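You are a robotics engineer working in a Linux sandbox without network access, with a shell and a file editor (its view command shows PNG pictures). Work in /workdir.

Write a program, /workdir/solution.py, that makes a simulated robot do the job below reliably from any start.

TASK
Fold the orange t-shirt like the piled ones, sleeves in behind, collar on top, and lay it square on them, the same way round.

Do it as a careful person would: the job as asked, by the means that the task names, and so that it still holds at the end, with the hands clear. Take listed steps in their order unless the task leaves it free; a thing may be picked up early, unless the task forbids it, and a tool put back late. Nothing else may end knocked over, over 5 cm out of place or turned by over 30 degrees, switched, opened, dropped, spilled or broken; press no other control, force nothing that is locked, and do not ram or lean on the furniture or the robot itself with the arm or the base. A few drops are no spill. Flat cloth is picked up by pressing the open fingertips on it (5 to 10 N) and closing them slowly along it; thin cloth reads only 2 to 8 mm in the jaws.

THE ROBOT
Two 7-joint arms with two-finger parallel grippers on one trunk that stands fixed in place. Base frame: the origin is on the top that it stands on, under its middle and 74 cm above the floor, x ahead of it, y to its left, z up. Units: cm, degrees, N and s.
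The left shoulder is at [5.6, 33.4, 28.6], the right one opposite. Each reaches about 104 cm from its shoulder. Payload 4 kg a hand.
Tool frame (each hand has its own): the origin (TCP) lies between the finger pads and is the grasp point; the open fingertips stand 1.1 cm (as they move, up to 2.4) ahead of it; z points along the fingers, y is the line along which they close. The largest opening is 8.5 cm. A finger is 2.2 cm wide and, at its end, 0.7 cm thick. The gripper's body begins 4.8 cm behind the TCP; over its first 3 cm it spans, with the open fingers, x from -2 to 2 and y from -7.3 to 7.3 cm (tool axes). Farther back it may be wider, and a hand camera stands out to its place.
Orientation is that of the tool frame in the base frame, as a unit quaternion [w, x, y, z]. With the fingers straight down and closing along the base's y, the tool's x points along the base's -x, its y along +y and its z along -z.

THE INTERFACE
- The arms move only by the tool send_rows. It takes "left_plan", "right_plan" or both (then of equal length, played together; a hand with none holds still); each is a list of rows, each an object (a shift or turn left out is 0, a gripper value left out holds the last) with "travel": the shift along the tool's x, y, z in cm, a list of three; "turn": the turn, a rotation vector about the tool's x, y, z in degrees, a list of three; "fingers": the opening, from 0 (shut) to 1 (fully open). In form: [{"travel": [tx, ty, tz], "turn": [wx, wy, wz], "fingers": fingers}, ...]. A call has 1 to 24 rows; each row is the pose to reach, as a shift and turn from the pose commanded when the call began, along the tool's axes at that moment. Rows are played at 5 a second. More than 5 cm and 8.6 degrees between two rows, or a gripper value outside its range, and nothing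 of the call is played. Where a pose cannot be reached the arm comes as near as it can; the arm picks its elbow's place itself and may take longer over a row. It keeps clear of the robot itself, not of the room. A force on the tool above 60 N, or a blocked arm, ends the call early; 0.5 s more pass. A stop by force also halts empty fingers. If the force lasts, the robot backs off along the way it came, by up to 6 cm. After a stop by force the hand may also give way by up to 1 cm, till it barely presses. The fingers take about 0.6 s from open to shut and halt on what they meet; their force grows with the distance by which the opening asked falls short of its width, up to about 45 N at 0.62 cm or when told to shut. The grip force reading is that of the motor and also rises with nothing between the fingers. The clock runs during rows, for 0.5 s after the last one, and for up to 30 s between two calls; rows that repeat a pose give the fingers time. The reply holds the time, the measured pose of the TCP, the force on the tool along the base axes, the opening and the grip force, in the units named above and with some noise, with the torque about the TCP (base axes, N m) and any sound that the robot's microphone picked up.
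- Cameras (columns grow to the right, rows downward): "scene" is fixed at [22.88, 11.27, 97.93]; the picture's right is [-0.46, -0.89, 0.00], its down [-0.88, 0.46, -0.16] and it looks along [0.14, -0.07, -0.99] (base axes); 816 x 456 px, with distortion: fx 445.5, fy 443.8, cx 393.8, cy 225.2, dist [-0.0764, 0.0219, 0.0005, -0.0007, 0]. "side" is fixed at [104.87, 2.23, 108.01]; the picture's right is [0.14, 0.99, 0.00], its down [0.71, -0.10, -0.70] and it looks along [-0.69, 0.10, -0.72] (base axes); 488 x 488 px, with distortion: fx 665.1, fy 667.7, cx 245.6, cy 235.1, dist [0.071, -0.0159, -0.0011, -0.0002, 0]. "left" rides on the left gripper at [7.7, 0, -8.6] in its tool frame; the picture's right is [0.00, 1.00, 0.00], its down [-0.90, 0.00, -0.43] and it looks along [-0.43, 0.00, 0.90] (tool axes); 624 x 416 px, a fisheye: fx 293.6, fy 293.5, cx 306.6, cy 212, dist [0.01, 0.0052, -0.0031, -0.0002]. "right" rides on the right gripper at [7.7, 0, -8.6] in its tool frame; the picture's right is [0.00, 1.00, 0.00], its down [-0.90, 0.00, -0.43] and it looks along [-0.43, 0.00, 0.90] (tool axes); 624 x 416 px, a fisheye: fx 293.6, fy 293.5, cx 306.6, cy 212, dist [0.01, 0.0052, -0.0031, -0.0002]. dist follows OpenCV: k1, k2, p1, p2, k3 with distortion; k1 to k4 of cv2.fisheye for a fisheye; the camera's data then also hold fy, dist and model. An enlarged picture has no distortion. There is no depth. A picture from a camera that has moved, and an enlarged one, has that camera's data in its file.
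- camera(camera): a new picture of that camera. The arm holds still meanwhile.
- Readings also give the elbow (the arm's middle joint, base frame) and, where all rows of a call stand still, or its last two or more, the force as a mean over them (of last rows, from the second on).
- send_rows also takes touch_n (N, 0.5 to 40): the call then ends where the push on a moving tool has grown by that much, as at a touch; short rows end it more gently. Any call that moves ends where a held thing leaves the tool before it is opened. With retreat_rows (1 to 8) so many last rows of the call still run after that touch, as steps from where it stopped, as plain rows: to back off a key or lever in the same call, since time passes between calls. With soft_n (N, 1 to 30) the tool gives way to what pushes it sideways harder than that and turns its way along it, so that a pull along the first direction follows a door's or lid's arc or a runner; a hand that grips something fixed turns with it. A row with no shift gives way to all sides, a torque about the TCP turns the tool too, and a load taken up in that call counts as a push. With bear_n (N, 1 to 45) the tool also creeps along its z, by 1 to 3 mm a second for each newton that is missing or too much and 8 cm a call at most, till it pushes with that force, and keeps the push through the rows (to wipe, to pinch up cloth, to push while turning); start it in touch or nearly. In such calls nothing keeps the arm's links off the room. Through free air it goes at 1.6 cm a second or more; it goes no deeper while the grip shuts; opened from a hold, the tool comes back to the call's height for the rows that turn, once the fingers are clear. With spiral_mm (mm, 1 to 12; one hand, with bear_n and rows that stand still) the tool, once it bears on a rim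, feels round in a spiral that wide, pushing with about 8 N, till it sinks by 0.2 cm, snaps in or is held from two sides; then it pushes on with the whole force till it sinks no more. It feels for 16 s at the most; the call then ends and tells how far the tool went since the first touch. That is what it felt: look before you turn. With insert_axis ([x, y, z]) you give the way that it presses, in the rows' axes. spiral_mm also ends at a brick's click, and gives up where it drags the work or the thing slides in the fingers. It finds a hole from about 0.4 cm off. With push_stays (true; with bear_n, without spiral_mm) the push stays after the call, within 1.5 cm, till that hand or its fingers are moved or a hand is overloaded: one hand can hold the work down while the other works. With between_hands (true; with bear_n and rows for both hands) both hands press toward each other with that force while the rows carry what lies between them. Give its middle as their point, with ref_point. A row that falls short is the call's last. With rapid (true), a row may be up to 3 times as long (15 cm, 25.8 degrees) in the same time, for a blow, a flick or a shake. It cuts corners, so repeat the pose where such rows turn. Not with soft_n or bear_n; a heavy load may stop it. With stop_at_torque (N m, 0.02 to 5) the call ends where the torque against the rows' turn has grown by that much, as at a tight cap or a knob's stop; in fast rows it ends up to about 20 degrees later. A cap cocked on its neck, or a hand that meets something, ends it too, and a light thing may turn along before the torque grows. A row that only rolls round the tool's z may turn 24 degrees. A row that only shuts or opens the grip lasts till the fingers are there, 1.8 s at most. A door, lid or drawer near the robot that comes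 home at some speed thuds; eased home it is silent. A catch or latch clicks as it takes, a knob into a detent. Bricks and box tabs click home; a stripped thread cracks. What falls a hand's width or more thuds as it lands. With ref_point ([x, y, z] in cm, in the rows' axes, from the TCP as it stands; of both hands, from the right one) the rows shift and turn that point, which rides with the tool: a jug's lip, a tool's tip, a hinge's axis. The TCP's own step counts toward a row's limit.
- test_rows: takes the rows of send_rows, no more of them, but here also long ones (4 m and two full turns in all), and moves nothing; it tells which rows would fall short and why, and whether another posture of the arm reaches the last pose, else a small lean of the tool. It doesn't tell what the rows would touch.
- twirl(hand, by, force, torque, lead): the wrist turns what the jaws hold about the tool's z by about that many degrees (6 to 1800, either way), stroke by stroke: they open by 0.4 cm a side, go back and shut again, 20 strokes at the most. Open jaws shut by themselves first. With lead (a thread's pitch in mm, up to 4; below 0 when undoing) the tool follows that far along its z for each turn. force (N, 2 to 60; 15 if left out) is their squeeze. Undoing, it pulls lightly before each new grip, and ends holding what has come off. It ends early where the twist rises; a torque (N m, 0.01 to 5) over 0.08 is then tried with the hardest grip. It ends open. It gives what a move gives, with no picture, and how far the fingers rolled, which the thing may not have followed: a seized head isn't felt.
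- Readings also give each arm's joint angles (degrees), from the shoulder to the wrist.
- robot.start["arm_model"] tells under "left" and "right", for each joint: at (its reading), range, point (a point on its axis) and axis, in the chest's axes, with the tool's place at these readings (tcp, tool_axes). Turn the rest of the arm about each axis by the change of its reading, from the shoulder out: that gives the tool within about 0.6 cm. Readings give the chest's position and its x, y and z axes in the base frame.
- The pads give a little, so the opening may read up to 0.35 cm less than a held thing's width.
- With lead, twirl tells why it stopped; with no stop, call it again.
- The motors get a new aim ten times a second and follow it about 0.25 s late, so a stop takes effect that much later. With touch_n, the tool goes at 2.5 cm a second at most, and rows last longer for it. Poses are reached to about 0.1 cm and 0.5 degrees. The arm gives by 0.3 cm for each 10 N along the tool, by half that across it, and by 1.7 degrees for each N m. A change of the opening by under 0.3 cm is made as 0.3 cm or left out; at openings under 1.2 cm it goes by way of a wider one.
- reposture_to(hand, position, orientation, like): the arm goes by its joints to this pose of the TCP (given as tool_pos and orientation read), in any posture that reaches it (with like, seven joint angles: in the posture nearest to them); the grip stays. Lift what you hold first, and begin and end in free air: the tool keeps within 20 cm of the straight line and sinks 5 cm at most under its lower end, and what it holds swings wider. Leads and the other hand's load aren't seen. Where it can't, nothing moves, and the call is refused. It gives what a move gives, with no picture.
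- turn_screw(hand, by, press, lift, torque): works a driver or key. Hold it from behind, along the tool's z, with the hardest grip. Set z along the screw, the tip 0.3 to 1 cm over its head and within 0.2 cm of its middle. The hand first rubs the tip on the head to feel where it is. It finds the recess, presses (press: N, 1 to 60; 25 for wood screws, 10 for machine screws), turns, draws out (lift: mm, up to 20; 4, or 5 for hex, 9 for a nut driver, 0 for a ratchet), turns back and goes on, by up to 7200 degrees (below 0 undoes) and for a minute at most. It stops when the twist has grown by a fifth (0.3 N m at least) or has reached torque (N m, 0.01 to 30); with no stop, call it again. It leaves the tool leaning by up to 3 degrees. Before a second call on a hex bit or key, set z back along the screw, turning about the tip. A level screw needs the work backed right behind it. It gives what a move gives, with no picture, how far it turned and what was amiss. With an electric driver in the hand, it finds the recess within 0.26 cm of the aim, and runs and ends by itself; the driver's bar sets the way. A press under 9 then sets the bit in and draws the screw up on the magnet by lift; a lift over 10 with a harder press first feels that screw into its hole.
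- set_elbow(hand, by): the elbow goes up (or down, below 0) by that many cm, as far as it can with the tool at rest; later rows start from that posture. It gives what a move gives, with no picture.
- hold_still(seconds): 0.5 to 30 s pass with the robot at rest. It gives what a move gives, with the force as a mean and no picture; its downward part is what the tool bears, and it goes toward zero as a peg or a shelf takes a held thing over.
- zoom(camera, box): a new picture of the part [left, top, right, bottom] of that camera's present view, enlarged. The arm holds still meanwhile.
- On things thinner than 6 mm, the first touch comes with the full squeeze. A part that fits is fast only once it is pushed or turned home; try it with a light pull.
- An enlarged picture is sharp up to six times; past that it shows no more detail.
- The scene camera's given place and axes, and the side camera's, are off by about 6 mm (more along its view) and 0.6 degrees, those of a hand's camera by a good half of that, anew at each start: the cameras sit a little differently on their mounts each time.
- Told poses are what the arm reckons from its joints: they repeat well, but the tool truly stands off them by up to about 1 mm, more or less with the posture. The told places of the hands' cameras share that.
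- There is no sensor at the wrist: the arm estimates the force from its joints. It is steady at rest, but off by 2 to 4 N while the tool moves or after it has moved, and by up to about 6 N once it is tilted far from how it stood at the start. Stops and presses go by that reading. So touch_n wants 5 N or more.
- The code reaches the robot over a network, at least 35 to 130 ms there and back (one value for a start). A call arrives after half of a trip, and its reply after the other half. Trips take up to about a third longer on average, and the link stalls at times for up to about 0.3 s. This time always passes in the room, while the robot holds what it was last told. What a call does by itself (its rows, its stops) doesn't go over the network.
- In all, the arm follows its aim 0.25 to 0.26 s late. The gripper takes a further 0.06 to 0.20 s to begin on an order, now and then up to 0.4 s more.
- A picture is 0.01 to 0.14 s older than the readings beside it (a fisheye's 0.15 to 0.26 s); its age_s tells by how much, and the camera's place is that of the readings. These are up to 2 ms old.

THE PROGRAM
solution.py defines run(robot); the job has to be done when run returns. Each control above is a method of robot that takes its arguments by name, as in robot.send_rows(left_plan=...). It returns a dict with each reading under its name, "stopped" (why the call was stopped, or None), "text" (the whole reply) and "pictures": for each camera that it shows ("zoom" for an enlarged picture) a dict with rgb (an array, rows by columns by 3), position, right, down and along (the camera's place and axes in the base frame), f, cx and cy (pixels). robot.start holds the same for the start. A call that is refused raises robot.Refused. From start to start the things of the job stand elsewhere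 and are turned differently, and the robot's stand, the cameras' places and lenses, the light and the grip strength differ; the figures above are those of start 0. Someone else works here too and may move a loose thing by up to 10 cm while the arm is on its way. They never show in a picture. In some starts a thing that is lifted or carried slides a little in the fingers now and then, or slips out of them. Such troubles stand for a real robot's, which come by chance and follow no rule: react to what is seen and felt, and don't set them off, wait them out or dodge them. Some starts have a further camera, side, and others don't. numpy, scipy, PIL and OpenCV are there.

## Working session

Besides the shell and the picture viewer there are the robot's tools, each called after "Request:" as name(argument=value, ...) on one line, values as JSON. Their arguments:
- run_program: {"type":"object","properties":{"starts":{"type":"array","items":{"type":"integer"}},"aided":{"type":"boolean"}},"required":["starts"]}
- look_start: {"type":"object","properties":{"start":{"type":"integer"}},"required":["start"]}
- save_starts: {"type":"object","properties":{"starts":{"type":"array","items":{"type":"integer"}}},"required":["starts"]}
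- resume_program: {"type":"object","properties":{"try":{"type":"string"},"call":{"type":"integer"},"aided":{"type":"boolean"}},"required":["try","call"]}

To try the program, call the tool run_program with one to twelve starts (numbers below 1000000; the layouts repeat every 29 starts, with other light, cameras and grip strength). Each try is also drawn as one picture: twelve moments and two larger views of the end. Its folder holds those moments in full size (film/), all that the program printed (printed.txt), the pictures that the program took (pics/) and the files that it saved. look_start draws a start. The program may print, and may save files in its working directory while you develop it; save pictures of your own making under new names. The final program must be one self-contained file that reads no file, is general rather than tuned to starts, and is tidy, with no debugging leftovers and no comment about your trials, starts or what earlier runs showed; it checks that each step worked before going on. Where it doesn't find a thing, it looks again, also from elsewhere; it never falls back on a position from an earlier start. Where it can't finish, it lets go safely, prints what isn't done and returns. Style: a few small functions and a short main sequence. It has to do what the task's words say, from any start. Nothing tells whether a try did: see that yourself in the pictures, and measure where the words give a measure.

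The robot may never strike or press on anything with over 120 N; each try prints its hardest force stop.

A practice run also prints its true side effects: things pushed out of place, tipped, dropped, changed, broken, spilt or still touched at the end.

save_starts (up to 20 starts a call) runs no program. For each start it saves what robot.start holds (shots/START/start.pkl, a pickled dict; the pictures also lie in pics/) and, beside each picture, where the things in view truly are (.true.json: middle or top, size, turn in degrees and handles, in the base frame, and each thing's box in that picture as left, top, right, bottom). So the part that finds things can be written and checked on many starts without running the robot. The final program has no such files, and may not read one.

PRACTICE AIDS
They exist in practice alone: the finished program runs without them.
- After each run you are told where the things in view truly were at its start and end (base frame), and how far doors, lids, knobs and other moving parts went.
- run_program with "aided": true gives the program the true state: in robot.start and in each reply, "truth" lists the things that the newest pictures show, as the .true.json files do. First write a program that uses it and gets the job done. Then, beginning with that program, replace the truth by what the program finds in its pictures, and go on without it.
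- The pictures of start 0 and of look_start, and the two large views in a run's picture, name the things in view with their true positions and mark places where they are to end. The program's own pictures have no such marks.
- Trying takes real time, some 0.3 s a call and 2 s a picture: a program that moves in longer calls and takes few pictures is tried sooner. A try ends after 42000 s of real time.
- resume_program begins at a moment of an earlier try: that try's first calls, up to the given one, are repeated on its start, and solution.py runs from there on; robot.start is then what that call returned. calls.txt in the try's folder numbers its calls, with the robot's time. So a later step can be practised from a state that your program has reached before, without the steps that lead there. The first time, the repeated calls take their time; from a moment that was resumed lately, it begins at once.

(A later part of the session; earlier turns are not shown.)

```bash
cd /workdir; cat tmp/b3.py; cat dev/harness.py 2>/dev/null; cat dev/fin.py
```

```text
import sys,pickle,os; sys.path.insert(0,'/workdir/dev'); sys.path.insert(0,'/workdir/tmp')
from bench import *
from b2 import tuck,under
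def strip(k,v0={}):
    fn='/workdir/tmp/strip_%s.pkl'%''.join(c for c in str(k)+str(v0) if c.isalnum()); b=Bench(**k); b.posts=[]
    if os.path.exists(fn): b.c.x[:]=pickle.load(open(fn,'rb'))
    else:
        b.c.flat(0,1,True)
        for sg in (1,-1): tuck(b,sg,v0,sg<0)
        pickle.dump(b.c.x.copy(),open(fn,'wb'))
    return b
def score(b):
    uv,n,front,pos=b.heights(); q=(pos[:,0]+1j*pos[:,1]-b.pile[0])/b.pile[1]
    e=np.array([q.real.max()-11.45,-q.real.min()-11.45,q.imag.max()-9.45,-q.imag.min()-9.45])
    top=front&(uv.real>-24)&(np.abs(uv.imag)<14); lo,hi=np.percentile(q.imag[top],[1,99]); st=max(lo-q.imag.min(),q.imag.max()-hi)
    return 'z%.1f L%.0f W%.0f s%.1f e%.1f'%(pos[:,2].max()-4.2,np.ptp(q.real),hi-lo,st,np.abs(e).max())
def f(v,k):
    b=strip(k,v.get('v0',dict(y0=8.4))); b.layers=v.get('layers','all'); turn=v.get('turn',90); A=heading(turn); O=-20+45j; b.pile=(O,A)
    xm=v.get('xm',-23.3); w=v.get('w',6.3); gape=v.get('gape',3); top=b.c.x[:,0].max(); mid=(b.c.x[:,1].max()+b.c.x[:,1].min())/2
    g=top+xm+1j*mid; L=-xm; drag=v.get('drag',1); end=v.get('end',2.4); last=v.get('last',-10.6)
    hang=L+v.get('clear',2)
    al=np.array([last+L+drag,last+L+drag,*[last+s*(L+drag) for s in v.get('ss',[.5])],last]); zs=4.2+np.array([hang,L-1,*[end+s*(L-1-end) for s in v.get('sz',[.5])],end])
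    pl=np.r_[g,g+v.get('peel',0),O+A*al]; z=np.r_[0,hang+4.2,zs]; ang=np.r_[0,0,np.full(len(al),turn)]
    air=np.r_[0,np.ones(len(pl)-2),v.get('keep',0)]
    ways={h:P(pl+sg*1j*heading(ang)*(w+air*v.get('widen',0)),z,ang+90+sg*air*v.get('twist',0),-sg*1j*heading(ang)*(air*v.get('roll',0)+v.get('roll0',0))-heading(ang)*v.get('pitch',0)*np.r_[0,0,np.linspace(0,1,len(al))]) for h,sg in zip(HANDS,(1,-1))}
    b.pinch({h:w_[0] for h,w_ in ways.items()},gape,0)
    b.go({h:w_[1:3] for h,w_ in ways.items()},tail=v.get('tail',1))
    if v.get('film'): b.shot(S=5,half=18,tilt=75,azim=turn+v['film'])
    b.go({h:w_[3:] for h,w_ in ways.items()},step=v.get('step',2.5))
    sw=v.get('sweep',0); dz=v.get('dz',[0,.2,.8])
    b.go({h:b.p[h]+P(-A*sw*np.array([0,.5,1,1]),[*dz,8],0) for h in HANDS},v.get('open',3.5)); b.wait(.5)
    b.shot(S=6,half=15,centre=O,azim=turn)
    if v.get('under'): b.film.append(under(b,S=6,half=15,azim=-turn))
    return score(b),b.film
if __name__=='__main__':
    table(f,eval(sys.argv[1]))
import time as _time, sys as _sys
_LOG = open('log.txt', 'w'); _T0 = _time.time(); _N = [0]
def log(*a): _LOG.write(' '.join(map(str, a)) + '\n'); _LOG.flush()
def _r(v, n=1): return str(np.round(np.asarray(v, float), n).tolist()).replace(' ', '').replace('.0,', ',').replace('.0]', ']')
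def _c(z): return '(%.1f,%.1f)' % (np.real(z), np.imag(z))
def _where():
    f = _sys._getframe(2); st = []
    while f:
        if f.f_globals is globals() and not f.f_code.co_name.startswith(('_', '<')) and f.f_code.co_name not in ('call', 'move', 'run', 'picture'): st.append(f.f_code.co_name)
        f = f.f_back
    return '/'.join(st[::-1][-3:])
class _Out(BaseException): pass
_call = Rig.call
def _logged(self, control, **k):
    if _time.time() - _T0 > WALL and not self.holding: raise _Out()
    r = _call(self, control, **k); _N[0] += 1
    head = '%d t%.1f w%d %s %s' % (_N[0], self.state['time_s'], _time.time() - _T0, _where(), k.get('camera', ''))
    if control == 'camera':
        for t in r.get('truth') or []:
            if 'own_corners' in t: head += ' TRUTH own %s neck %s open %s top %s' % (_r(t['own_corners']), _r(t['neck']), t['lies_open'], t['top_z'])
    else:
        for h in HANDS:
            if h + '_plan' in k or k.get('hand') == h: head += ' | %s %s F%s w%s ff%.0f q%s' % (h[0], _r(self.pose(h)), _r(r[h + '_force'], 0), r[h + '_grip_width'], r[h + '_finger_force'], _r(r[h + '_joint angles'], 0))
        odd = [l for l in r['text'].split('\n') if l and not l.startswith(('left_', 'right_', 'chest', 'time', 'truth')) and 'joints allow' not in l]
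        if r['stopped'] or odd: head += ' !! %s %s' % (str(r['stopped'])[:110].replace('the force on the tool changed by as much as was asked; the commanded pose now', 'TOUCH'), str(odd)[:200] if not r['stopped'] else '')
    log(head); return r
Rig.call = _logged
def _spy(name, after):
    f = globals()[name]
    def _g(*a, **k):
        r = f(*a, **k); after(r, *a, **k); return r
    globals()[name] = _g
def _shots(r, rig, *a, **k):
    for c in ('scene', 'side'):
        if c in rig.robot.start['pictures']: rig.call('camera', camera=c)
_spy('carry', _shots)
_spy('match', lambda r, m, e, *a: log('   match n%d %.2f at %s %.0f area %d' % (sum(map(len, e)), r[1], _c(r[0].origin), bearing(r[0].ahead), area(m))))
_spy('choose_site', lambda r, *a: log('   site %.1f %s %.0f' % (r[0], _c(r[1].origin), bearing(r[1].ahead))))
_spy('find_pile', lambda r, *a: log('   pile', r and '%s %.1f %.1f x %.1f' % (_c(r.frame.origin), bearing(r.frame.ahead), r.length, r.width)))
_spy('box_round', lambda r, *a: log('   box %s %.1f %.1f x %.1f' % (_c(r.frame.origin), bearing(r.frame.ahead), r.length, r.width)))
_pile_up = pile_up
WAISTS = []
def pile_up(rig, *a):
    v = WAISTS.pop(0) if WAISTS else {}; old = {k: globals()[k] for k in v}; globals().update(v); log('   WAIST', v)
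    try: _pile_up(rig, *a)
    finally: globals().update(old)
    _shots(None, rig); log('   ALL', rig.call('camera', camera='scene').get('truth'))
_print = print
def print(*a, **k):
    _print(*a, **k)
    if not k: log('   PRINT', *a)
_run = run
def run(robot):
    v = VARIANTS.get((*robot.start['left_tool_pos'], *robot.start['right_tool_pos']), {}); globals().update(v); log(v)
    try: _run(robot)
    except _Out: print('wall')
    except Exception:
        import traceback; log(traceback.format_exc()); print('EXC')
WALL = 6000
VARIANTS = {}
import sys,glob,os,re,json; sys.path.insert(0,'/workdir/dev')
from cam import *; from sheet import sheet
heading=lambda d:np.exp(1j*np.radians(d))
def pile_of(run):
    i=int(run.split('start')[1])%29; b=[t for t in json.load(open(f'/workdir/shots/{i}/pics/000_scene.true.json'))['things'] if 'blue' in t['name']][0]
    return complex(*b['centre'][:2]),heading(b['yaw']+90)
def rect(p,o,a,z,S=11,half=17):
    g=(half-(np.arange(2*half*S)+.5)/S); W=o+a*(g[:,None]+1j*g[None]); uv=project(p,np.dstack([W.real,W.imag,np.full(W.shape,z)])).astype(np.float32)
    return cv2.remap(p['rgb'],uv[...,0],uv[...,1],cv2.INTER_CUBIC)[...,::-1].copy()
def boxes(im,S=11,half=17):
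    for m,c in ((0,(255,120,0)),(2.5,(0,0,0))): cv2.rectangle(im,(round(S*(half-9.45-m)),round(S*(half-11.45-m))),(round(S*(half+9.45+m)),round(S*(half+11.45+m))),c,1)
    return im
def crop(p,c,r=20,N=374):
    u=project(p,np.array([c]))[0]; d=np.linalg.norm(np.array(c)-p['position']); k=r/d*p['f']; M=np.float32([[N/2/k,0,N/2-u[0]*N/2/k],[0,N/2/k,N/2-u[1]*N/2/k]]); return cv2.warpAffine(p['rgb'],M,(N,N),flags=cv2.INTER_CUBIC)[...,::-1].copy()
if __name__=='__main__':
    ims=[];labs=[]
    for run in sys.argv[1:]:
        o,a=pile_of(run); F=[f for f in sorted(glob.glob(f'/workdir/runs/{run}/pics/*.png'))]; last=lambda pat,k=1:load([f for f in F if re.search(pat,f)][-k])
        ims+=[boxes(rect(last('left|right'),o,a,5.5)),crop(last('side',3),[o.real+10*a.real,o.imag+10*a.imag,16],24),crop(last('side',2),[o.real,o.imag,6]),crop(last('side'),[o.real,o.imag,6])]; labs+=[run,'','','']
    cv2.imwrite('/workdir/tmp/a.png',sheet(ims,4,None,labs))
```

```bash
cd /workdir; python3 dev/fin.py 015_start12 015_start6 015_start18; cat dev/bench.py; cat tmp/b2.py; cat dev/cloth.py | head -150
```

```text
import os; os.environ['OMP_NUM_THREADS']='1'
import sys,time; sys.path.insert(0,'/workdir/dev')
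from world import *; from sheet import sheet; from multiprocessing import Pool
cv2.setNumThreads(1)
heading=lambda d:np.exp(1j*np.radians(d)); bearing=lambda z:np.degrees(np.angle(z))
def P(place,height,yaw,lean=0): return np.stack(np.broadcast_arrays(np.real(place),np.imag(place),height,yaw,np.real(lean),np.imag(lean)),-1).astype(float)
def turned(p): return Rot.from_rotvec([p[5],-p[4],0],degrees=True)*Rot.from_euler('xz',[180,p[3]],degrees=True)
CL=[dict(B=7),dict(B=13),dict(B=22),dict(B=10,h=1.9),dict(B=8,h=2.55,kind='grid'),dict(B=14,h=2.0,kind='grid',MUS=.4,MUT=.9)]
class Bench(World):
    def __init__(s,**k): super().__init__(**k); s.p={}; s.film=[]
    def put(s,poses,w):
        for h in HANDS:
            p=poses.get(h,P(99,60,0)); R=turned(p); s.h[h].set(p[:3]-R.apply([0,0,2.4]),R); s.h[h].w=s.h[h].wg=w; s.p[h]=p.copy()
    def go(s,ways,w=None,step=4.4,touch=False,tail=.6):
        ways={h:np.vstack([s.p[h],way]) for h,way in ways.items()}; legs=np.abs(np.diff(list(ways.values()),axis=1))
        cnt=np.ceil(np.maximum(np.linalg.norm(legs[...,:3],axis=2)/step,(np.linalg.norm(legs[...,4:],axis=2)+legs[...,3])/8.2).max(0)+1e-6).astype(int)
        ts=np.concatenate([k+np.arange(1,c+1)/c for k,c in enumerate(cnt)]); ws=np.repeat(np.broadcast_to(np.array(w,object),cnt.shape),cnt); rows=[]
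        for t,w in zip(ts,ws):
            row={}
            for h,way in ways.items(): p=np.array([np.interp(t,np.arange(len(way)),c) for c in way.T]); R=turned(p); row[h]=(p[:3]-R.apply([0,0,2.4]),R,w)
            rows.append(row)
        r=s.play(rows,touch,tail)
        for h,way in ways.items(): s.p[h]=way[-1].copy(); g=s.h[h].goal; s.p[h][:3]=g[:,3]+2.4*g[:,2]
        return r
    def pinch(s,grips,gape=3,shift=0):
        "grips: {hand: pose at z=0 where the shut fingers end}; shift: where the open hand starts from"
        sh={h:P(shift[h] if isinstance(shift,dict) else shift,0,0) for h in grips}
        s.put({h:g+sh[h]+P(0,s.ground(g)+6,0) for h,g in grips.items()},gape); s.go({h:[s.p[h]-P(0,3,0)] for h in grips},tail=0)
        s.go({h:[s.p[h]-P(0,.01,0)] for h in grips},tail=0)
        for h in grips: s.go({h:[s.p[h]-P(0,4.5,0)]},touch=True,tail=.25)
        s.go({h:s.p[h]-np.array([.33,.66,1,1])[:,None]*sh[h] for h in grips},[gape*.7,gape*.4,.4,0],tail=.3)
    def shot(s,**k): s.film.append(s.picture(**k))
    def heights(s,S=4,half=30,centre=None):
        c=s.c; o=(c.x.max(0)+c.x.min(0))/2 if centre is None else np.r_[xy(centre),0]; N=2*half*S; m,uv,n,front,pos=c.draw(np.c_[N/2-S*(c.x[:,1]-o[1]),N/2-S*(c.x[:,0]-o[0]),c.x[:,2]],N,N); return uv,n,front,pos
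def table(f,variants,cloths=CL,out='/workdir/tmp/a.png',w=None,fmt=str):
    jobs=[(v,k) for v in variants for k in cloths]
    with Pool(2) as p: R=p.starmap(f,jobs,1)
    n=len(cloths)
    for j,v in enumerate(variants): print(j,v,' | '.join(fmt(r[0]) for r in R[j*n:j*n+n]))
    m=len(R[0][1])
    if m: cv2.imwrite(out,sheet([R[j*n+i][1][q] for j in range(len(variants)) for q in range(m) for i in range(n)],n,w,[j if i==0 else '' for j in range(len(variants)) for q in range(m) for i in range(n)]))
import sys; sys.path.insert(0,'/workdir/dev')
from bench import *
def tuck(b,sg,v,second):
    y0=v.get('y0',9.3); gape=v.get('gape',3); out=1j*sg; ins=v.get('ins',2)
    pts=[b.at(-1.9-ins+1j*sg*y0),b.at(-41.5+ins+1j*sg*y0)]; g=[complex(*p[:2]) for p in pts]
    U,H=v.get('U',14),v.get('H',16); drag=v.get('drag2',0) if second else v.get('drag',1); end=v.get('end',1.2)
    u=np.array([0,.3*U,U,*v.get('mid',[.5*U]),-drag]); z=np.array([0,.65*H,H,*v.get('midz',[.5*H]),end])
    ways={h:P(p-out*u,z,0) for h,p in zip(HANDS,g)}
    b.pinch({h:w[0] for h,w in ways.items()},gape,0)
    b.go({h:w[1:3] for h,w in ways.items()},tail=v.get('tail',.6))
    if v.get('film'): b.shot(S=5,half=24,tilt=60,azim=150)
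    b.go({h:w[3:] for h,w in ways.items()},step=v.get('step',3))
    sw=v.get('sweep',2.5); dz=v.get('dz',[0,.2,.8])
    b.go({h:b.p[h]+P(out*sw*np.array([0,.5,1,1]),[*dz,8],0) for h in HANDS},v.get('open',2.5)); b.wait(.5)
def under(b,**k):
    x=b.c.x.copy(); x[:,2]=x[:,2].max()-x[:,2]; x[:,1]*=-1; return b.c.picture(x=x,**k)
def f(v,k):
    b=Bench(**k); b.c.flat(0,1,True); b.posts=[]
    for sg in (1,-1): tuck(b,sg,v,sg<0)
    uv,n,front,pos=b.heights(); b.shot(S=5,half=24); b.film.append(under(b,S=5,half=24))
    return '%.1f %.1f w%.0f'%(pos[:,2].max(),pos[:,2].mean(),np.ptp(pos[:,1])),[i[:,45:-45].transpose(1,0,2) for i in b.film]
if __name__=='__main__':
    table(f,eval(sys.argv[1]))
import numpy as np,cv2
from scipy.spatial import Delaunay
from scipy.spatial.transform import Rotation as Rot
from jit import C
xy=lambda z:np.stack([np.real(z),np.imag(z)],-1)
HALF=[-1.7,-1.4+2.6j,5.35j,-4.2+14j,-12.7+24.3j,-18.6+20.3j,-17.4+15.3j,-41.5+15.3j]
def mesh(h,kind):
    poly=np.array(HALF+list(np.conj(HALF[:0:-1]))); P=xy(poly).astype(np.float32); ins=lambda z:cv2.pointPolygonTest(P,(z.real,z.imag),True)
    b=np.concatenate([p+(q-p)*np.arange(n)/n for p,q in zip(poly,np.roll(poly,-1)) for n in [max(1,round(abs(q-p)/h))]])
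    hy=30.6/round(30.6/h); hx=24.1/round(24.1/h); rng=np.random.default_rng(1)
    if kind=='grid': g=[complex(-41.5+i*hx,-15.3+j*hy+(1e-3*(i%2)*(-1)**j)) for i in range(40) for j in range(-10,40)]
    else: g=[complex(-41.5+i*h*.866,-15.3+(j+.5*(i%2))*hy)+.12*h*complex(*rng.normal(size=2)) for i in range(40) for j in range(-10,40)]
    uv=np.r_[b,[z for z in g if ins(z)>.48*h]]; T=Delaunay(xy(uv)).simplices; T=np.array([t for t in T if ins(uv[t].mean())>.2])
    sg=((uv[T[:,1]]-uv[T[:,0]]).conj()*(uv[T[:,2]]-uv[T[:,0]])).imag; T[sg<0]=T[sg<0][:,::-1]
    return uv,T,np.abs(sg)/2
def contact(idx,w,d,dist):  # push points apart along d with friction
    return ''.join('    '+l+'\n' for l in [f'nr={d}/({dist}+1e-9); pen=min(TH-{dist},0.02)*KC','rel='+'+'.join(f'({a})*(Q[{i}]-P[{i}])' for i,a in zip(idx,w)),
      'rel=rel-nr*dot(rel,nr); u=nr*pen-rel*min(1.0,MUS*pen/(sqrt(dot(rel,rel))+1e-12))','u=u/('+'+'.join(f'({a})*({a})*IM[{i}]' for i,a in zip(idx,w))+')']+[f'Q[{i}]+=u*(({a})*IM[{i}])' for i,a in zip(idx,w)])
SEG='''d1=Q[b]-Q[a]; d2=Q[d]-Q[c]; r=Q[a]-Q[c]; aa=dot(d1,d1); ee=dot(d2,d2); ff=dot(d2,r); cc=dot(d1,r); bb=dot(d1,d2)
s=min(max((bb*ff-cc*ee)/(aa*ee-bb*bb+1e-6),0.0),1.0); t=min(max((bb*s+ff)/ee,0.0),1.0); s=min(max((bb*t-cc)/aa,0.0),1.0); g=r+d1*s-d2*t; dd=dot(g,g)'''
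TRI='''d1=Q[c]-Q[b]; d2=Q[d]-Q[b]; r=Q[a]-Q[b]; aa=dot(d1,d1); ee=dot(d2,d2); bb=dot(d1,d2); cc=dot(d1,r); ff=dot(d2,r); dd=1.0/(aa*ee-bb*bb+1e-9)
s=(ee*cc-bb*ff)*dd; t=(aa*ff-bb*cc)*dd; g=r-d1*s-d2*t; dd=dot(g,g)'''
ind=lambda t,n:''.join(' '*n+l+'\n' for l in t.strip('\n').split('\n'))
BROAD='''
for i in range(NT):
  p=(Q[T[3*i]]+Q[T[3*i+1]]+Q[T[3*i+2]])/3.0; TC[i]=p
for i in range(NE): EC[i]=(Q[E[2*i]]+Q[E[2*i+1]])*0.5
M=PAR[0]; n=0
for i in range(NT):
  p=TC[i]; R=TR[i]+M; R=R*R; b=T[3*i]; c=T[3*i+1]; d=T[3*i+2]
  for a in range(N):
    r=Q[a]-p
    if dot(r,r)<R and a!=b and a!=c and a!=d and GH[a]*(GH[b]+GH[c]+GH[d])==0:
'''+ind(TRI,6)+'''
      lo=-0.05-(M-TH)/HH
      if dd<M*M and s>lo and t>lo and 1.0-s-t>lo and n<MAXC:
        VT[4*n]=a; VT[4*n+1]=b; VT[4*n+2]=c; VT[4*n+3]=d; n+=1
CN[0]=n; n=0
for i in range(NE):
  p=EC[i]; R=L[i]*0.5+M; a=E[2*i]; b=E[2*i+1]
  for j in range(i+1,NE):
    r=EC[j]-p; R2=R+L[j]*0.5
    if dot(r,r)<R2*R2:
      c=E[2*j]; d=E[2*j+1]
      if a!=c and a!=d and b!=c and b!=d and (GH[a]+GH[b])*(GH[c]+GH[d])==0:
'''+ind(SEG,8)+'''
        if dd<M*M and n<MAXC:
          EE[4*n]=a; EE[4*n+1]=b; EE[4*n+2]=c; EE[4*n+3]=d; n+=1
CN[1]=n
'''
STEP='''
for it in range(CN[2]):
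  f=(it+1.0)/CN[2]
  for k in range(NH):
    a=H[4*k]; b=H[4*k+1]; c=H[4*k+2]; d=H[4*k+3]; w=HK[k]
    g=(Q[a]+V[a]*BD)*X(w)+(Q[b]+V[b]*BD)*Y(w)+(Q[c]+V[c]*BD)*Z(w)+(Q[d]+V[d]*BD)*W(w)
    F[a]-=g*X(w); F[b]-=g*Y(w); F[c]-=g*Z(w); F[d]-=g*W(w)
  for i in range(N):
    v=V[i]; v=v+(F[i]*IM[i]-vec(0.0,0.0,981.0)-v*DRAG-NR[i]*(dot(NR[i],v)*AIR))*DT; F[i]=0.0; P[i]=Q[i]; Q[i]+=v*DT
  for k in range(NE):
    a=E[2*k]; b=E[2*k+1]; g=Q[a]-Q[b]; l=sqrt(dot(g,g))+1e-9; u=g*((L[k]-l)/(l*(IM[a]+IM[b])))
    if l<L[k]: u=u*KCOMP
    else: u=u*KS
    Q[a]+=u*IM[a]; Q[b]-=u*IM[b]
  for k in range(CN[0]):
    a=VT[4*k]; b=VT[4*k+1]; c=VT[4*k+2]; d=VT[4*k+3]
'''+ind(TRI,4)+'''
    if dd>TH*TH or s<0.0 or t<0.0 or s+t>1.0: continue
    dd=sqrt(dd)
'''+contact('abcd',['1.0','s+t-1.0','-s','-t'],'g','dd')+'''
  for k in range(CN[1]):
    a=EE[4*k]; b=EE[4*k+1]; c=EE[4*k+2]; d=EE[4*k+3]
'''+ind(SEG,4)+'''
    if dd>TH*TH: continue
    dd=sqrt(dd)
'''+contact('abcd',['1.0-s','s','t-1.0','-t'],'g','dd')+'''
  for k in range(CN[4]):
    j=BS[2*k]; o=6*BS[2*k+1]; a=SI[3*j]; b=SI[3*j+1]; c=SI[3*j+2]; w=SW[j]
    p=Q[a]*X(w)+Q[b]*Y(w)+Q[c]*Z(w); r=p-BOX[o]-BOX[o+5]*f; r=vec(dot(r,BOX[o+1]),dot(r,BOX[o+2]),dot(r,BOX[o+3])); hs=BOX[o+4]; rad=BR[BS[2*k+1]]
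    g=r-max(min(r,hs),-hs); dd=sqrt(dot(g,g))
    if dd>rad or dd<1e-6: continue
    nr=(BOX[o+1]*X(g)+BOX[o+2]*Y(g)+BOX[o+3]*Z(g))/dd; pen=min(rad-dd,0.03)
    rel=p-P[a]*X(w)-P[b]*Y(w)-P[c]*Z(w)-BOX[o+5]/CN[2]; rel=rel-nr*dot(rel,nr)
    u=(nr*pen-rel*min(1.0,BM[BS[2*k+1]]*pen/(sqrt(dot(rel,rel))+1e-12)))/dot(w,w); Q[a]+=u*X(w); Q[b]+=u*Y(w); Q[c]+=u*Z(w)
  for k in range(CN[3]):
    a=PI[3*k]; b=PI[3*k+1]; c=PI[3*k+2]; w=PW[k]
    u=(PA[k]+(PB[k]-PA[k])*f-Q[a]*X(w)-Q[b]*Y(w)-Q[c]*Z(w))*KP/dot(w,w); Q[a]+=u*X(w); Q[b]+=u*Y(w); Q[c]+=u*Z(w); PF[k]+=u
  for i in range(N):
    pen=FL[i]-Z(Q[i])
    if pen>0.0:
      rel=(Q[i]-P[i])*vec(1.0,1.0,0.0); Q[i]+=vec(0.0,0.0,pen)-rel*min(1.0,MUT*pen/(sqrt(dot(rel,rel))+1e-12))
    v=(Q[i]-P[i])/DT; V[i]=v*min(1.0,250.0/(sqrt(dot(v,v))+1e-9))
'''
RASTER='''
for k in range(NT):
  a=SP[T[3*k]]; b=SP[T[3*k+1]]; c=SP[T[3*k+2]]; lo=max(min(a,b,c),0.0); hi=min(max(a,b,c)+1.0,SZ[0]); ar=Z(cross(b-a,c-a))
  if abs(ar)<1e-9: continue
  for y in range(int(Y(lo)),int(Y(hi))):
    for x in range(int(X(lo)),int(X(hi))):
      p=vec(x,y,0.0); s=Z(cross(p-a,c-a))/ar; t=Z(cross(b-a,p-a))/ar
      if s>=0.0 and t>=0.0 and s+t<=1.0:
        z=Z(a+(b-a)*s+(c-a)*t); j=y*CN[5]+x
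        if z>Z(IMG[j]): IMG[j]=vec(s,t,z); ID[j]=k
'''
DEF=dict(h=2.3,kind='hex',B=12.0,MUT=.6,MUS=.6,DRAG=1.0,AIR=3.0,KCOMP=.01,KS=1.0,KC=.5,KP=.7,TH=.38,DT=.0005,BD=.002,MUF=.6)
class Cloth:
    def __init__(s,**k):
        s.p=p={**DEF,**k}; s.uv,s.T,A=mesh(p['h'],p['kind']); T=s.T; n=len(s.uv); m=np.bincount(T.ravel(),np.repeat(A/3,3)); m=(m+m.mean())/2; ed={}
        for t in T:
            for j in range(3): ed.setdefault(tuple(sorted((t[j],t[j-1]))),[]).append(t[j-2])
        s.E=E=np.array(list(ed)); H,K=[],[]; cot=lambda a,b:(a*np.conj(b)).real/abs((a*np.conj(b)).imag); s.m=m
        for (i,j),o in ed.items():
            if len(o)==2:
                x0,x1,x2,x3=s.uv[[i,j,*o]]; c1,c2,c3,c4=cot(x1-x0,x2-x0),cot(x1-x0,x3-x0),cot(x0-x1,x2-x1),cot(x0-x1,x3-x1)
                a=(abs(((x1-x0)*np.conj(x2-x0)).imag)+abs(((x1-x0)*np.conj(x3-x0)).imag))/2; H.append([i,j,*o]); K.append(np.array([c3+c4,c1+c2,-c1-c3,-c2-c4])*np.sqrt(981*p['B']/a))
        i32=lambda a:np.ascontiguousarray(a,np.int32).ravel(); z4=lambda n:np.zeros((n,4)); zi=lambda n:np.zeros(n,np.int32)
        SI=np.r_[np.repeat(np.arange(n)[:,None],3,1),E[:,[0,1,1]],E[:,[0,1,1]],T]; SW=np.r_[np.tile([1.,0,0,0],(n,1)),np.tile([1/3,2/3,0,0],(len(E),1)),np.tile([2/3,1/3,0,0],(len(E),1)),np.tile([1/3,1/3,1/3,0],(len(T),1))]
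        s.SI,s.SW=SI,SW
        s.e=e=dict({a:float(b) for a,b in p.items() if a.isupper()},N=n,NT=len(T),NE=len(E),NH=len(H),MAXC=30000,HH=p['h']*.8,Q=z4(n),P=z4(n),V=z4(n),F=z4(n),NR=z4(n),IM=1/m,FL=np.full(n,.1),T=i32(T),E=i32(E),H=i32(H),HK=np.array(K),
            L=np.abs(s.uv[E[:,0]]-s.uv[E[:,1]]),TC=z4(len(T)),EC=z4(len(E)),TR=np.abs(s.uv[T]-s.uv[T].mean(1)[:,None]).max(1),VT=zi(120004),EE=zi(120004),CN=zi(8),GH=zi(n),PAR=np.zeros(4),
            SI=i32(SI),SW=SW.copy(),BS=zi(40000),BOX=z4(6*20),BR=np.zeros(20),BM=np.zeros(20),PI=zi(900),PW=z4(300),PA=z4(300),PB=z4(300),PF=z4(300),SP=z4(n),SZ=z4(1),IMG=z4(720*720),ID=zi(720*720))
        s.broad,s.kernel,s.raster=C(BROAD,e),C(STEP,e),C(RASTER,e); s.x=e['Q'][:,:3]; s.v=e['V'][:,:3]; s.flat(0,1)
    def flat(s,origin,ahead,up=True): s.x[:]=np.c_[xy(origin+ahead*(s.uv if up else s.uv.conj())),np.full(len(s.uv),.1)]; s.v[:]=0
    def normals(s,x=None):
        X=(s.x if x is None else x)[s.T]; f=np.cross(X[:,1]-X[:,0],X[:,2]-X[:,0]); n=np.stack([np.bincount(s.T.ravel(),np.repeat(f[:,k],3)) for k in range(3)],1); return n/(np.linalg.norm(n,axis=1)[:,None]+1e-9),f
    def step(s,T,pins=None,boxes=(),floor=None):
        "pins: (idx n*3, w n*3, from, to); boxes: (centre, axes rows, half, shift, radius, mu, vertices only)"
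        e=s.e; CN=e['CN']; CN[2]=round(T/s.p['DT']); CN[3]=0; s.k=getattr(s,'k',0)+1
        if s.k%3==1: e['NR'][:,:3]=s.normals()[0]
        if s.k%6==0:
            e['GH'][:]=0
            if s.x[:,2].max()>12: e['GH'][s.crossings(True)]=1; e['GH'][s.x[:,2]<6]=0
        dv=s.v-s.v.mean(0); e['PAR'][0]=s.p['TH']+min(.12+1.5*T*np.sqrt((dv*dv).sum(1).max()),.6); s.broad()
        if pins is not None:
            i,w,a,b=pins; CN[3]=n=len(i); e['PI'][:3*n]=i.ravel(); e['PW'][:n,:3]=w; e['PA'][:n,:3]=a; e['PB'][:n,:3]=b; e['PF'][:]=0
        if floor is not None: e['FL'][:]=floor(s.x)
        n=0; pts=None; lo,hi=s.x.min(0),s.x.max(0)
        for k,(c,R,hs,sh,rad,mu,vonly) in enumerate(boxes):
            ext=np.abs(R).T@hs+rad+1.5
            if (c+ext<lo).any() or (c-ext>hi).any(): continue
            if not vonly and pts is None: pts=np.einsum('ijk,ij->ik',s.x[s.SI],s.SW[:,:3])
            j=np.flatnonzero((np.abs(((s.x if vonly else pts)-c)@R.T)<hs+rad+1.2).all(1)); e['BOX'][6*k:6*k+6,:3]=[c,*R,hs,sh]; e['BR'][k]=rad; e['BM'][k]=mu
            e['BS'][2*n:2*(n+len(j)):2]=j; e['BS'][2*n+1:2*(n+len(j)):2]=k; n+=len(j)
        CN[4]=n; s.kernel()
    def hits(s,p,d=(0,0,1)):
        "layers met by the vertical line through p, top first: (tri, bary, z)"
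        X=s.x[s.T]; a=X[:,0,:2]; u=X[:,1,:2]-a; v=X[:,2,:2]-a; r=p[:2]-a; cr=lambda a,b:a[:,0]*b[:,1]-a[:,1]*b[:,0]; A=cr(u,v)+1e-12; b1=cr(r,v)/A; b2=cr(u,r)/A
        k=np.flatnonzero((b1>=0)&(b2>=0)&(b1+b2<=1)); W=np.c_[1-b1-b2,b1,b2][k]; z=(X[k,:,2]*W).sum(1); return [(k[j],W[j],z[j]) for j in np.argsort(-z)]
    def draw(s,sp,H,W,x=None):
        "rasterise screen points (col,row,nearness): mask, uv, normal (3), front?, position"
```

View /workdir/tmp/a.png

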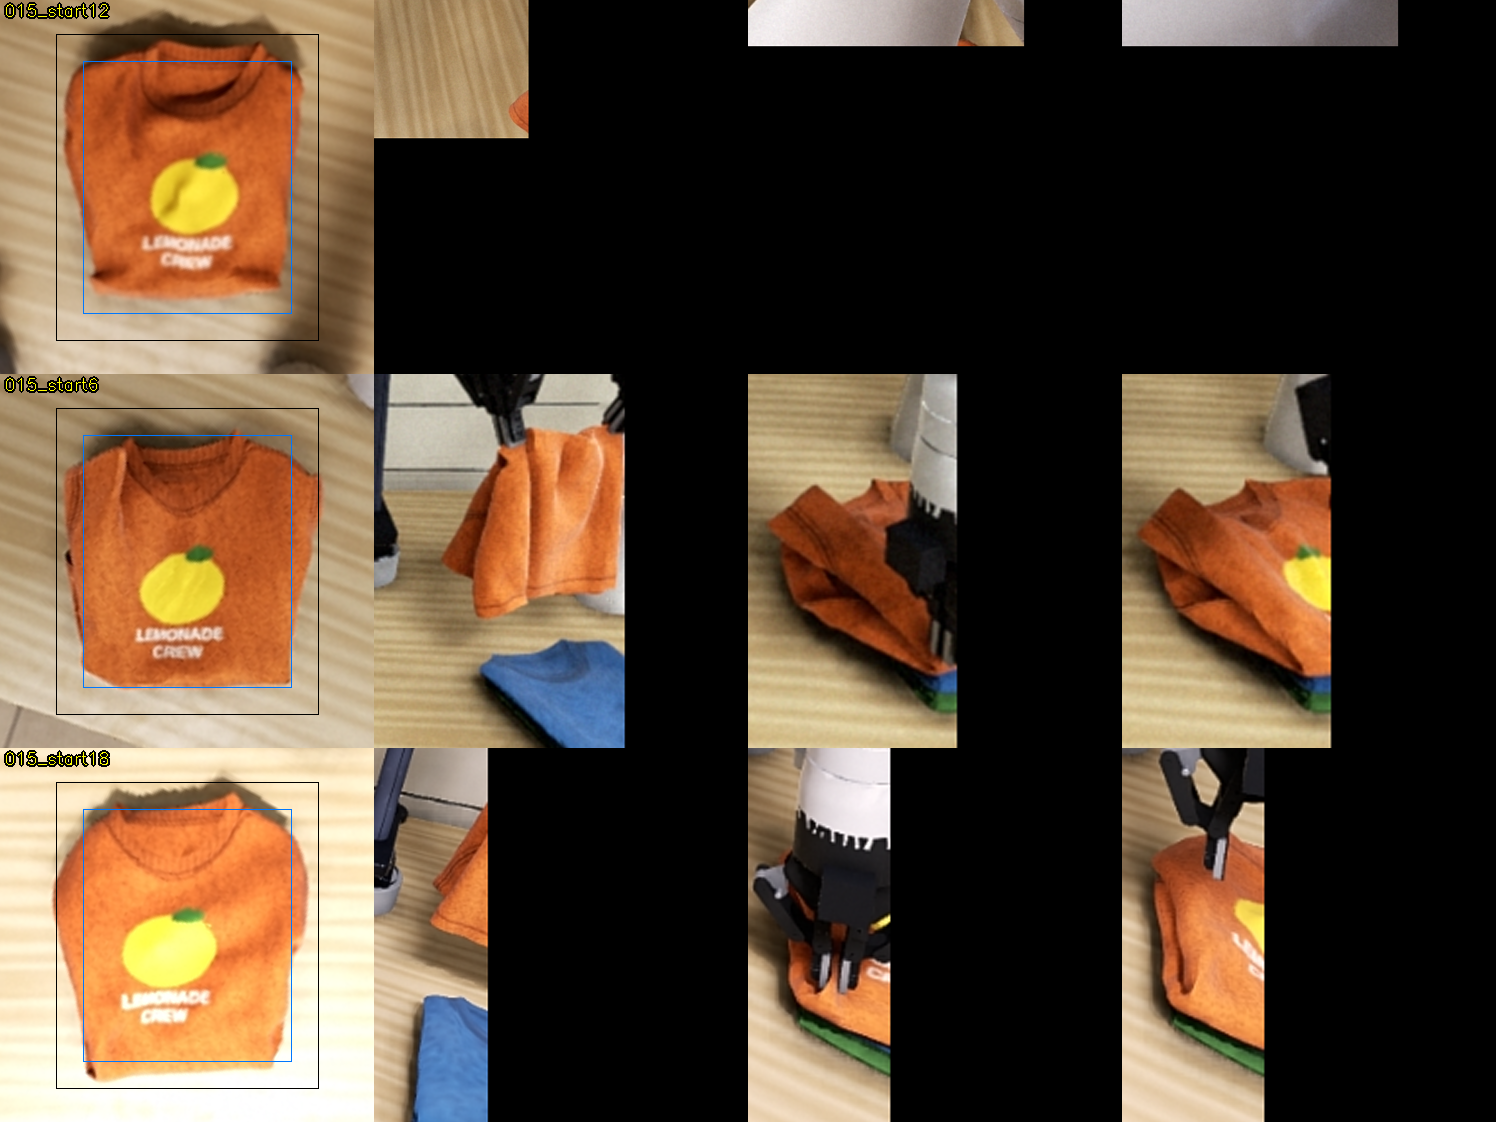

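```bash
cd /workdir; grep -h "ALL" runs/015_start{12,6,18}/log.txt | cut -c1-1500; cat dev/world.py; cat dev/variants.py; ls runs/015_start12 runs/015_start12/film; cat shots/12/pics/000_scene.true.json | head -c 3000
```

```text
   ALL [{'name': 'orange t-shirt', 'centre': [25.4, -15.5, 5.7], 'corners': [[38.3, -23.3, 4.7], [32.8, -3.9, 5.5], [13.3, -10.7, 5.5], [18.2, -26.7, 5.7]], 'top_z': 8.6, 'own_corners': [[30.8, -5.7, 4.6], [31.9, -18.2, 5.5], [30.9, -13.1, 4.7], [29.5, -12.2, 4.6]], 'lies_open': 0.31, 'neck': [37.9, -14.5, 4.2]}, {'name': 'folded blue t-shirt', 'centre': [25.6, -15.6, 3.1], 'size': [18.9, 22.9, 2.1], 'yaw': -75.0, 'tilt': 0, 'foot_top_z': [2.1, 4.2]}, {'name': 'folded green t-shirt', 'centre': [25.8, -15.8, 1.0], 'size': [18.9, 22.9, 2.1], 'yaw': -78.0, 'tilt': 0, 'foot_top_z': [-0.2, 2.2]}]
   ALL [{'name': 'orange t-shirt', 'centre': [32.1, 19.6, 5.4], 'corners': [[20.0, 28.4, 5.9], [27.2, 6.2, 4.6], [43.9, 13.8, 6.0], [38.9, 32.1, 6.7]], 'top_z': 8.9, 'own_corners': [[27.3, 8.2, 3.5], [21.0, 27.5, 4.2], [24.7, 19.8, 4.8], [26.6, 13.4, 5.1]], 'lies_open': 0.33, 'neck': [21.7, 15.8, 4.3]}, {'name': 'folded blue t-shirt', 'centre': [31.8, 19.8, 3.1], 'size': [18.9, 22.9, 2.1], 'yaw': 109.0, 'tilt': 0, 'foot_top_z': [2.1, 4.2]}, {'name': 'folded green t-shirt', 'centre': [31.5, 20.3, 1.0], 'size': [18.9, 22.9, 2.1], 'yaw': 106.0, 'tilt': 0, 'foot_top_z': [-0.2, 2.2]}]
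   ALL [{'name': 'orange t-shirt', 'centre': [31.4, 18.2, 5.5], 'corners': [[20.7, 28.9, 3.9], [19.8, 9.5, 2.9], [42.2, 9.4, 5.5], [41.8, 26.3, 5.5]], 'top_z': 8.9, 'own_corners': [[28.4, 13.3, 5.4], [25.5, 26.8, 4.6], [25.0, 22.8, 4.3], [21.4, 16.5, 4.6]], 'lies_open': 0.34, 'neck': [18.0, 18.2, 3.7]}, {'name': 'folded blue t-shirt', 'centre': [30.2, 18.7, 3.1], 'size': [18.9, 22.9, 2.1], 'yaw': 88.0, 'tilt': 0, 'foot_top_z': [2.1, 4.2]}, {'name': 'folded green t-shirt', 'centre': [30.4, 19.8, 1.0], 'size': [18.9, 22.9, 2.1], 'yaw': 86.0, 'tilt': 0, 'foot_top_z': [-0.2, 2.2]}]
"""Cloth + two kinematic hands."""
import numpy as np,cv2
from scipy.spatial.transform import Rotation as Rot
from cloth import Cloth,xy,HALF
HANDS=('left','right'); DT=.0125
class Hand:
    def __init__(s,p,R,w=8.5): s.set(p,R); s.w=s.wg=w; s.pins=None; s.grab=None; s.layers=0
    def set(s,p,R): s.goal=np.c_[R.as_matrix(),p]; s.mid=s.goal.copy(); s.M=s.goal.copy()
    @property
    def tip(s): return s.M[:,3]+2.4*s.M[:,2]
class World:
    def __init__(s,layers='top',seed=0,**k):
        s.c=Cloth(**k); s.h={h:Hand(np.array([30,y,45.]),Rot.from_euler('x',180,degrees=True)) for h,y in zip(HANDS,(40,-40))}; s.pile=None; s.top=None; s.layers=layers; s.still=0; s.t=0; s.active=0; s.tension={}; s.wall=None; s.rng=np.random.default_rng(seed)
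        s.posts=[(np.array([x,y,10.]),np.eye(3),np.array([0,0,10.]),np.zeros(3),r,.4,True) for x,y,r in ((6,33,4.7),(6,-33,4.7),(0,0,4.5))]; s.near=True
    def ground(s,p):
        z=complex(*p[:2])
        if s.pile is not None:
            q=(z-s.pile[0])/s.pile[1]
            if abs(q.real)<11.4 and abs(q.imag)<9.4: return 4.2
        return 0.
    def floor(s,x):
        if s.top is None: return .1
        o,a,hx,hy=s.top; q=(x[:,0]+1j*x[:,1]-o)/a; return np.where((np.abs(q.real)<hx-.6)&(np.abs(q.imag)<hy-.6)&(x[:,2]>-1),.1,-70)
    def catch(s,H):
        c=s.c; M=H.M; tip=H.tip; G=[]; n=0; ys=np.linspace(-H.w/2-.25,H.w/2+.25,11)
        for a in (-.8,.8):
            cols=[[q for q in c.hits(tip+a*M[:,0]+y*M[:,1]) if q[2]>tip[2]-1.3 and q[2]<tip[2]+4] for y in ys]; runs=[]
            for j,col in enumerate(cols):
                for rank,(k,w,z) in enumerate(col):
                    uv=(c.uv[c.T[k]]*w).sum(); r=[r for r in runs if r[-1][0]==j-1 and abs(r[-1][3]-uv)<1.5*(ys[1]-ys[0])+.15]
                    r[0].append((j,k,w,uv,rank)) if r else runs.append([(j,k,w,uv,rank)])
            runs=[r for r in runs if (r[-1][0]-r[0][0])*(ys[1]-ys[0])>.7]; bare=not cols[0] or not cols[-1]
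            if s.layers=='top' and not bare: runs=[r for r in runs if np.mean([q[4]==0 for q in r])>.4]
            n=max(n,len(runs))
            for r in runs:
                L=ys[r[-1][0]]-ys[r[0][0]]; lift=np.mean([q[4] for q in r])
                for q,y,up in ((r[0],-.25,0),(r[len(r)//2],0,max(L/2-.3-.35*lift,.2)),(r[-1],.25,0)):
                    p=(c.x[c.T[q[1]]]*q[2][:,None]).sum(0); G.append((c.T[q[1]],q[2],(p-tip)@M[:,:3],[a,y,-up],q[3]))
        H.layers=n
        if G: H.grab=[np.array(a) for a in zip(*G)]+[H.w]
    def target(s,H):
        i,w,a,b,uv,w0=H.grab; f=np.clip(1-(H.w-.4)/(w0-.4),0,1); q=a+(b-a)*[f,f,np.sqrt(1-(1-f)**2)]; return H.tip+q@H.M[:,:3].T
    def fingers(s,H): return [H.M[:,3]+H.M[:,2]*(2.4-1.3*(H.w/8.5)**2-2.45)+H.M[:,1]*sg*(max(H.w,.6)/2+.35) for sg in (-1,1)]
    def tick(s):
        c=s.c; pins=[]; boxes=list(s.posts); busy=False
        if s.pile is not None: o,a=s.pile; boxes.append((np.r_[xy(o),1.6],np.array([[a.real,a.imag,0],[-a.imag,a.real,0],[0,0,1]]),np.array([10.5,8.5,1.7]),np.zeros(3),1.,c.p['MUS'],False))
        if s.top is not None and (c.e['FL'].min()<0 or s.t%.1<DT or s.near):
            o,a,hx,hy=s.top; q=(c.x[:,0]+1j*c.x[:,1]-o)/a; s.near=max(np.abs(q.real).max()-hx,np.abs(q.imag).max()-hy)>-6
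            for d,u,v in ((1,hx,hy),(-1,hx,hy),(1j,hy,hx),(-1j,hy,hx)):
                if (q/d).real.max()>u-2: e=a*d; boxes.append((np.r_[xy(o+e*(u-1.3)),-1.5],np.array([[e.real,e.imag,0],[-e.imag,e.real,0],[0,0,1]]),np.array([.4,v-1,.6]),np.zeros(3),1.,c.p['MUT'],False))
        if s.wall: boxes.append((np.array([s.wall+2,0,30.]),np.eye(3),np.array([0,90,40.]),np.zeros(3),2.,.4,True))
        for h,H in s.h.items():
            if H.grab and H.wg>H.w+.2: H.grab=None
            if H.wg<H.w-.05 and not H.grab and H.w>.9 and H.tip[2]<s.ground(H.tip)+5 and getattr(H,'pressed',False): s.catch(H); H.pressed=False
            a=H.grab and s.target(H); fa=s.fingers(H)
            k=1-np.exp(-DT/.07); H.mid+=k*(H.goal-H.mid); H.M+=k*(H.mid-H.M); H.w+=np.clip(H.wg-H.w,-DT*(5 if H.grab else 14),DT*14)
            if H.grab: pins.append((H.grab[0],H.grab[1],a,s.target(H))); busy=True
            else:
                for p,q in zip(fa,s.fingers(H)):
                    if q[2]-p[2]<.04 or H.tip[2]<s.ground(H.tip)+2.5: boxes.append((p,H.M[:,:3].T,np.array([.7,0,2.05]),q-p,.45,c.p['MUF'],False))
                busy|=H.tip[2]<c.x[:,2].max()+.3 and np.abs(c.x[:,:2]-H.tip[:2]).max(1).min()<5 and (np.abs(H.goal-H.M).max()>.02 or H.w!=H.wg)
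        s.still=0 if busy or np.abs(c.v).max()>2.5 else s.still+DT; s.t+=DT
        if s.still<.4:
            s.active+=DT; c.step(DT,[np.concatenate(a) for a in zip(*pins)] if pins else None,boxes,s.floor); n=0
            for h,H in s.h.items():
                if H.grab: m=len(H.grab[0]); s.tension[h]=np.hypot(*c.e['PF'][n:n+m,:2].sum(0))*c.m.mean()/c.m.sum()/DT/c.p['DT']/981; n+=m
        else: c.v[:]=0
    def wait(s,T):
        for _ in range(round(T/DT)): s.tick()
    def rest_z(s,H):
        "height of the shut tip when the fingers touch"
        z=[]
        for sg in (-1,1):
            p=H.tip+sg*H.M[:,1]*(H.w/2+.35); g=s.ground(p); n=len([q for q in s.c.hits(p) if q[2]>g-.5]); z.append(g+.05+(n>0)*.15+.36*max(n-1,0))
        return max(z)+1.1*abs(H.M[2,0])-1.3*(H.w/8.5)**2
    def play(s,rows,touch=False,tail=.6):
        "rows: [{hand:(p,R,w or None)}]; tell if stopped"
        for row in rows:
            A={h:s.h[h].goal.copy() for h in row}; B={h:np.c_[R.as_matrix(),p] for h,(p,R,w) in row.items()}
            T=max(.2,max(np.linalg.norm(A[h][:,3]-B[h][:,3]) for h in row)/2.5*touch); n=round(T/DT)
            for h,(p,R,w) in row.items():
                if w is not None: s.h[h].wg=w
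            for k in range(1,n+1):
                for h in row: s.h[h].goal=A[h]+(B[h]-A[h])*k/n
                s.tick()
                if touch:
                    stop=False
                    for h in row:
                        H=s.h[h]
                        if H.grab: stop|=s.tension[h]>TAUT
                        elif k%4==0 or k==n:
                            z=s.rest_z(H); t=H.goal[2,3]+2.4*H.goal[2,2]
                            if t<z: H.goal[2,3]+=z-t; stop=H.pressed=True
                    if stop: s.wait(tail); return True
        s.wait(tail); return False
    def extras(s):
        ex=[]
        if s.pile is not None: ex.append((np.c_[xy(s.pile[0]+s.pile[1]*np.array([-11.4-9.4j,-11.4+9.4j,9.5+9.4j,11.4+5.3j,9.7+2j,9.7-2j,11.4-5.3j,9.5-9.4j])),np.full(8,4.2)],(50,100,170)))
        for H in s.h.values():
            for p in s.fingers(H): ex.append((np.array([p+2.4*H.M[:,2],p-2.4*H.M[:,2]]),(0,0,0)))
        return ex
    def picture(s,**k): return s.c.picture(extra=s.extras(),**k)
    def at(s,z): k,w=s.c.locate(z); return (s.c.x[s.c.T[k]]*w[:,None]).sum(0)
TAUT=5.
def locate(c,z):
    U=c.uv[c.T]; cr=lambda a,b:(a.conj()*b).imag; A=cr(U[:,1]-U[:,0],U[:,2]-U[:,0]); b1=cr(z-U[:,0],U[:,2]-U[:,0])/A; b2=cr(U[:,1]-U[:,0],z-U[:,0])/A; W=np.c_[1-b1-b2,b1,b2]; k=W.min(1).argmax(); return k,W[k]
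Cloth.locate=locate

def crossings(c,which=False):
    "how many edges pass through triangles"
    from scipy.spatial import cKDTree
    X=c.x[c.T]; A,B=c.x[c.E[:,0]],c.x[c.E[:,1]]; M=cKDTree((A+B)/2).sparse_distance_matrix(cKDTree(X.mean(1)),3,output_type='ndarray'); i,j=M['i'],M['j']
    k=~(c.E[i][:,:,None]==c.T[j][:,None]).any((1,2)); i,j=i[k],j[k]; a=X[j,0]; e1=X[j,1]-a; e2=X[j,2]-a; d=B[i]-A[i]; p=np.cross(d,e2); det=(e1*p).sum(1)+1e-12; t=A[i]-a
    u=(t*p).sum(1)/det; q=np.cross(t,e1); v=(d*q).sum(1)/det; w=(e2*q).sum(1)/det; m=(u>0)&(v>0)&(u+v<1)&(w>0)&(w<1); return np.r_[c.E[i[m]].ravel(),c.T[j[m]].ravel()] if which else int(m.sum())
Cloth.crossings=crossings
import sys,pickle; sys.path.insert(0,'/workdir/dev'); import build
def write(V,wall=5400,extra=''):
    T={}
    for i,v in V.items():
        s=pickle.load(open(f'/workdir/shots/{i}/start.pkl','rb')); T[tuple(s['left_tool_pos']+s['right_tool_pos'])]=v; print(i,'side' in s['pictures'],end='; ')
    assert len(T)==len(V)
    open('/workdir/solution.py','w').write(build.build('harness.py')+'WALL = %d\nVARIANTS = %r\n'%(wall,T)+extra)
runs/015_start12:
calls.txt
film
film.png
log.txt
pics
printed.txt
solution.py

runs/015_start12/film:
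00_0s.png
01_28s.png
02_46s.png
03_66s.png
04_79s.png
05_96s.png
06_118s.png
07_141s.png
08_157s.png
09_190s.png
10_217s.png
11_226s.png
{"time_s": 0.0, "things": [{"name": "orange t-shirt", "centre": [17.5, 6.9, 2.6], "corners": [[28.7, -0.7, 0.7], [19.3, 18.2, 0.8], [6.0, 8.8, 0.5], [12.5, -1.8, 3.1]], "top_z": 7.3, "own_corners": [[19.4, 6.5, 0.1], [15.2, 11.7, 0.1], [12.5, 15.0, 0.5], [25.1, 0.6, 0.1]], "lies_open": 0.24, "neck": [15.9, 18.3, 0.1], "box": [431, 232, 540, 371]}, {"name": "white laundry tub", "centre": [57.0, 57.0, 5.0], "size": [34.0, 24.0, 10.0], "yaw": -87.0, "tilt": 0, "foot_top_z": [0.0, 10.0], "box": [-5, 225, 240, 455]}, {"name": "folded blue t-shirt", "centre": [25.6, -15.6, 3.1], "size": [18.9, 22.9, 2.1], "yaw": -75.0, "tilt": 0, "foot_top_z": [2.1, 4.2], "box": [463, 142, 588, 245]}, {"name": "folded green t-shirt", "centre": [25.8, -15.8, 1.0], "size": [18.9, 22.9, 2.1], "yaw": -78.0, "tilt": 0, "foot_top_z": [-0.2, 2.2], "box": [469, 187, 589, 250]}]}
```

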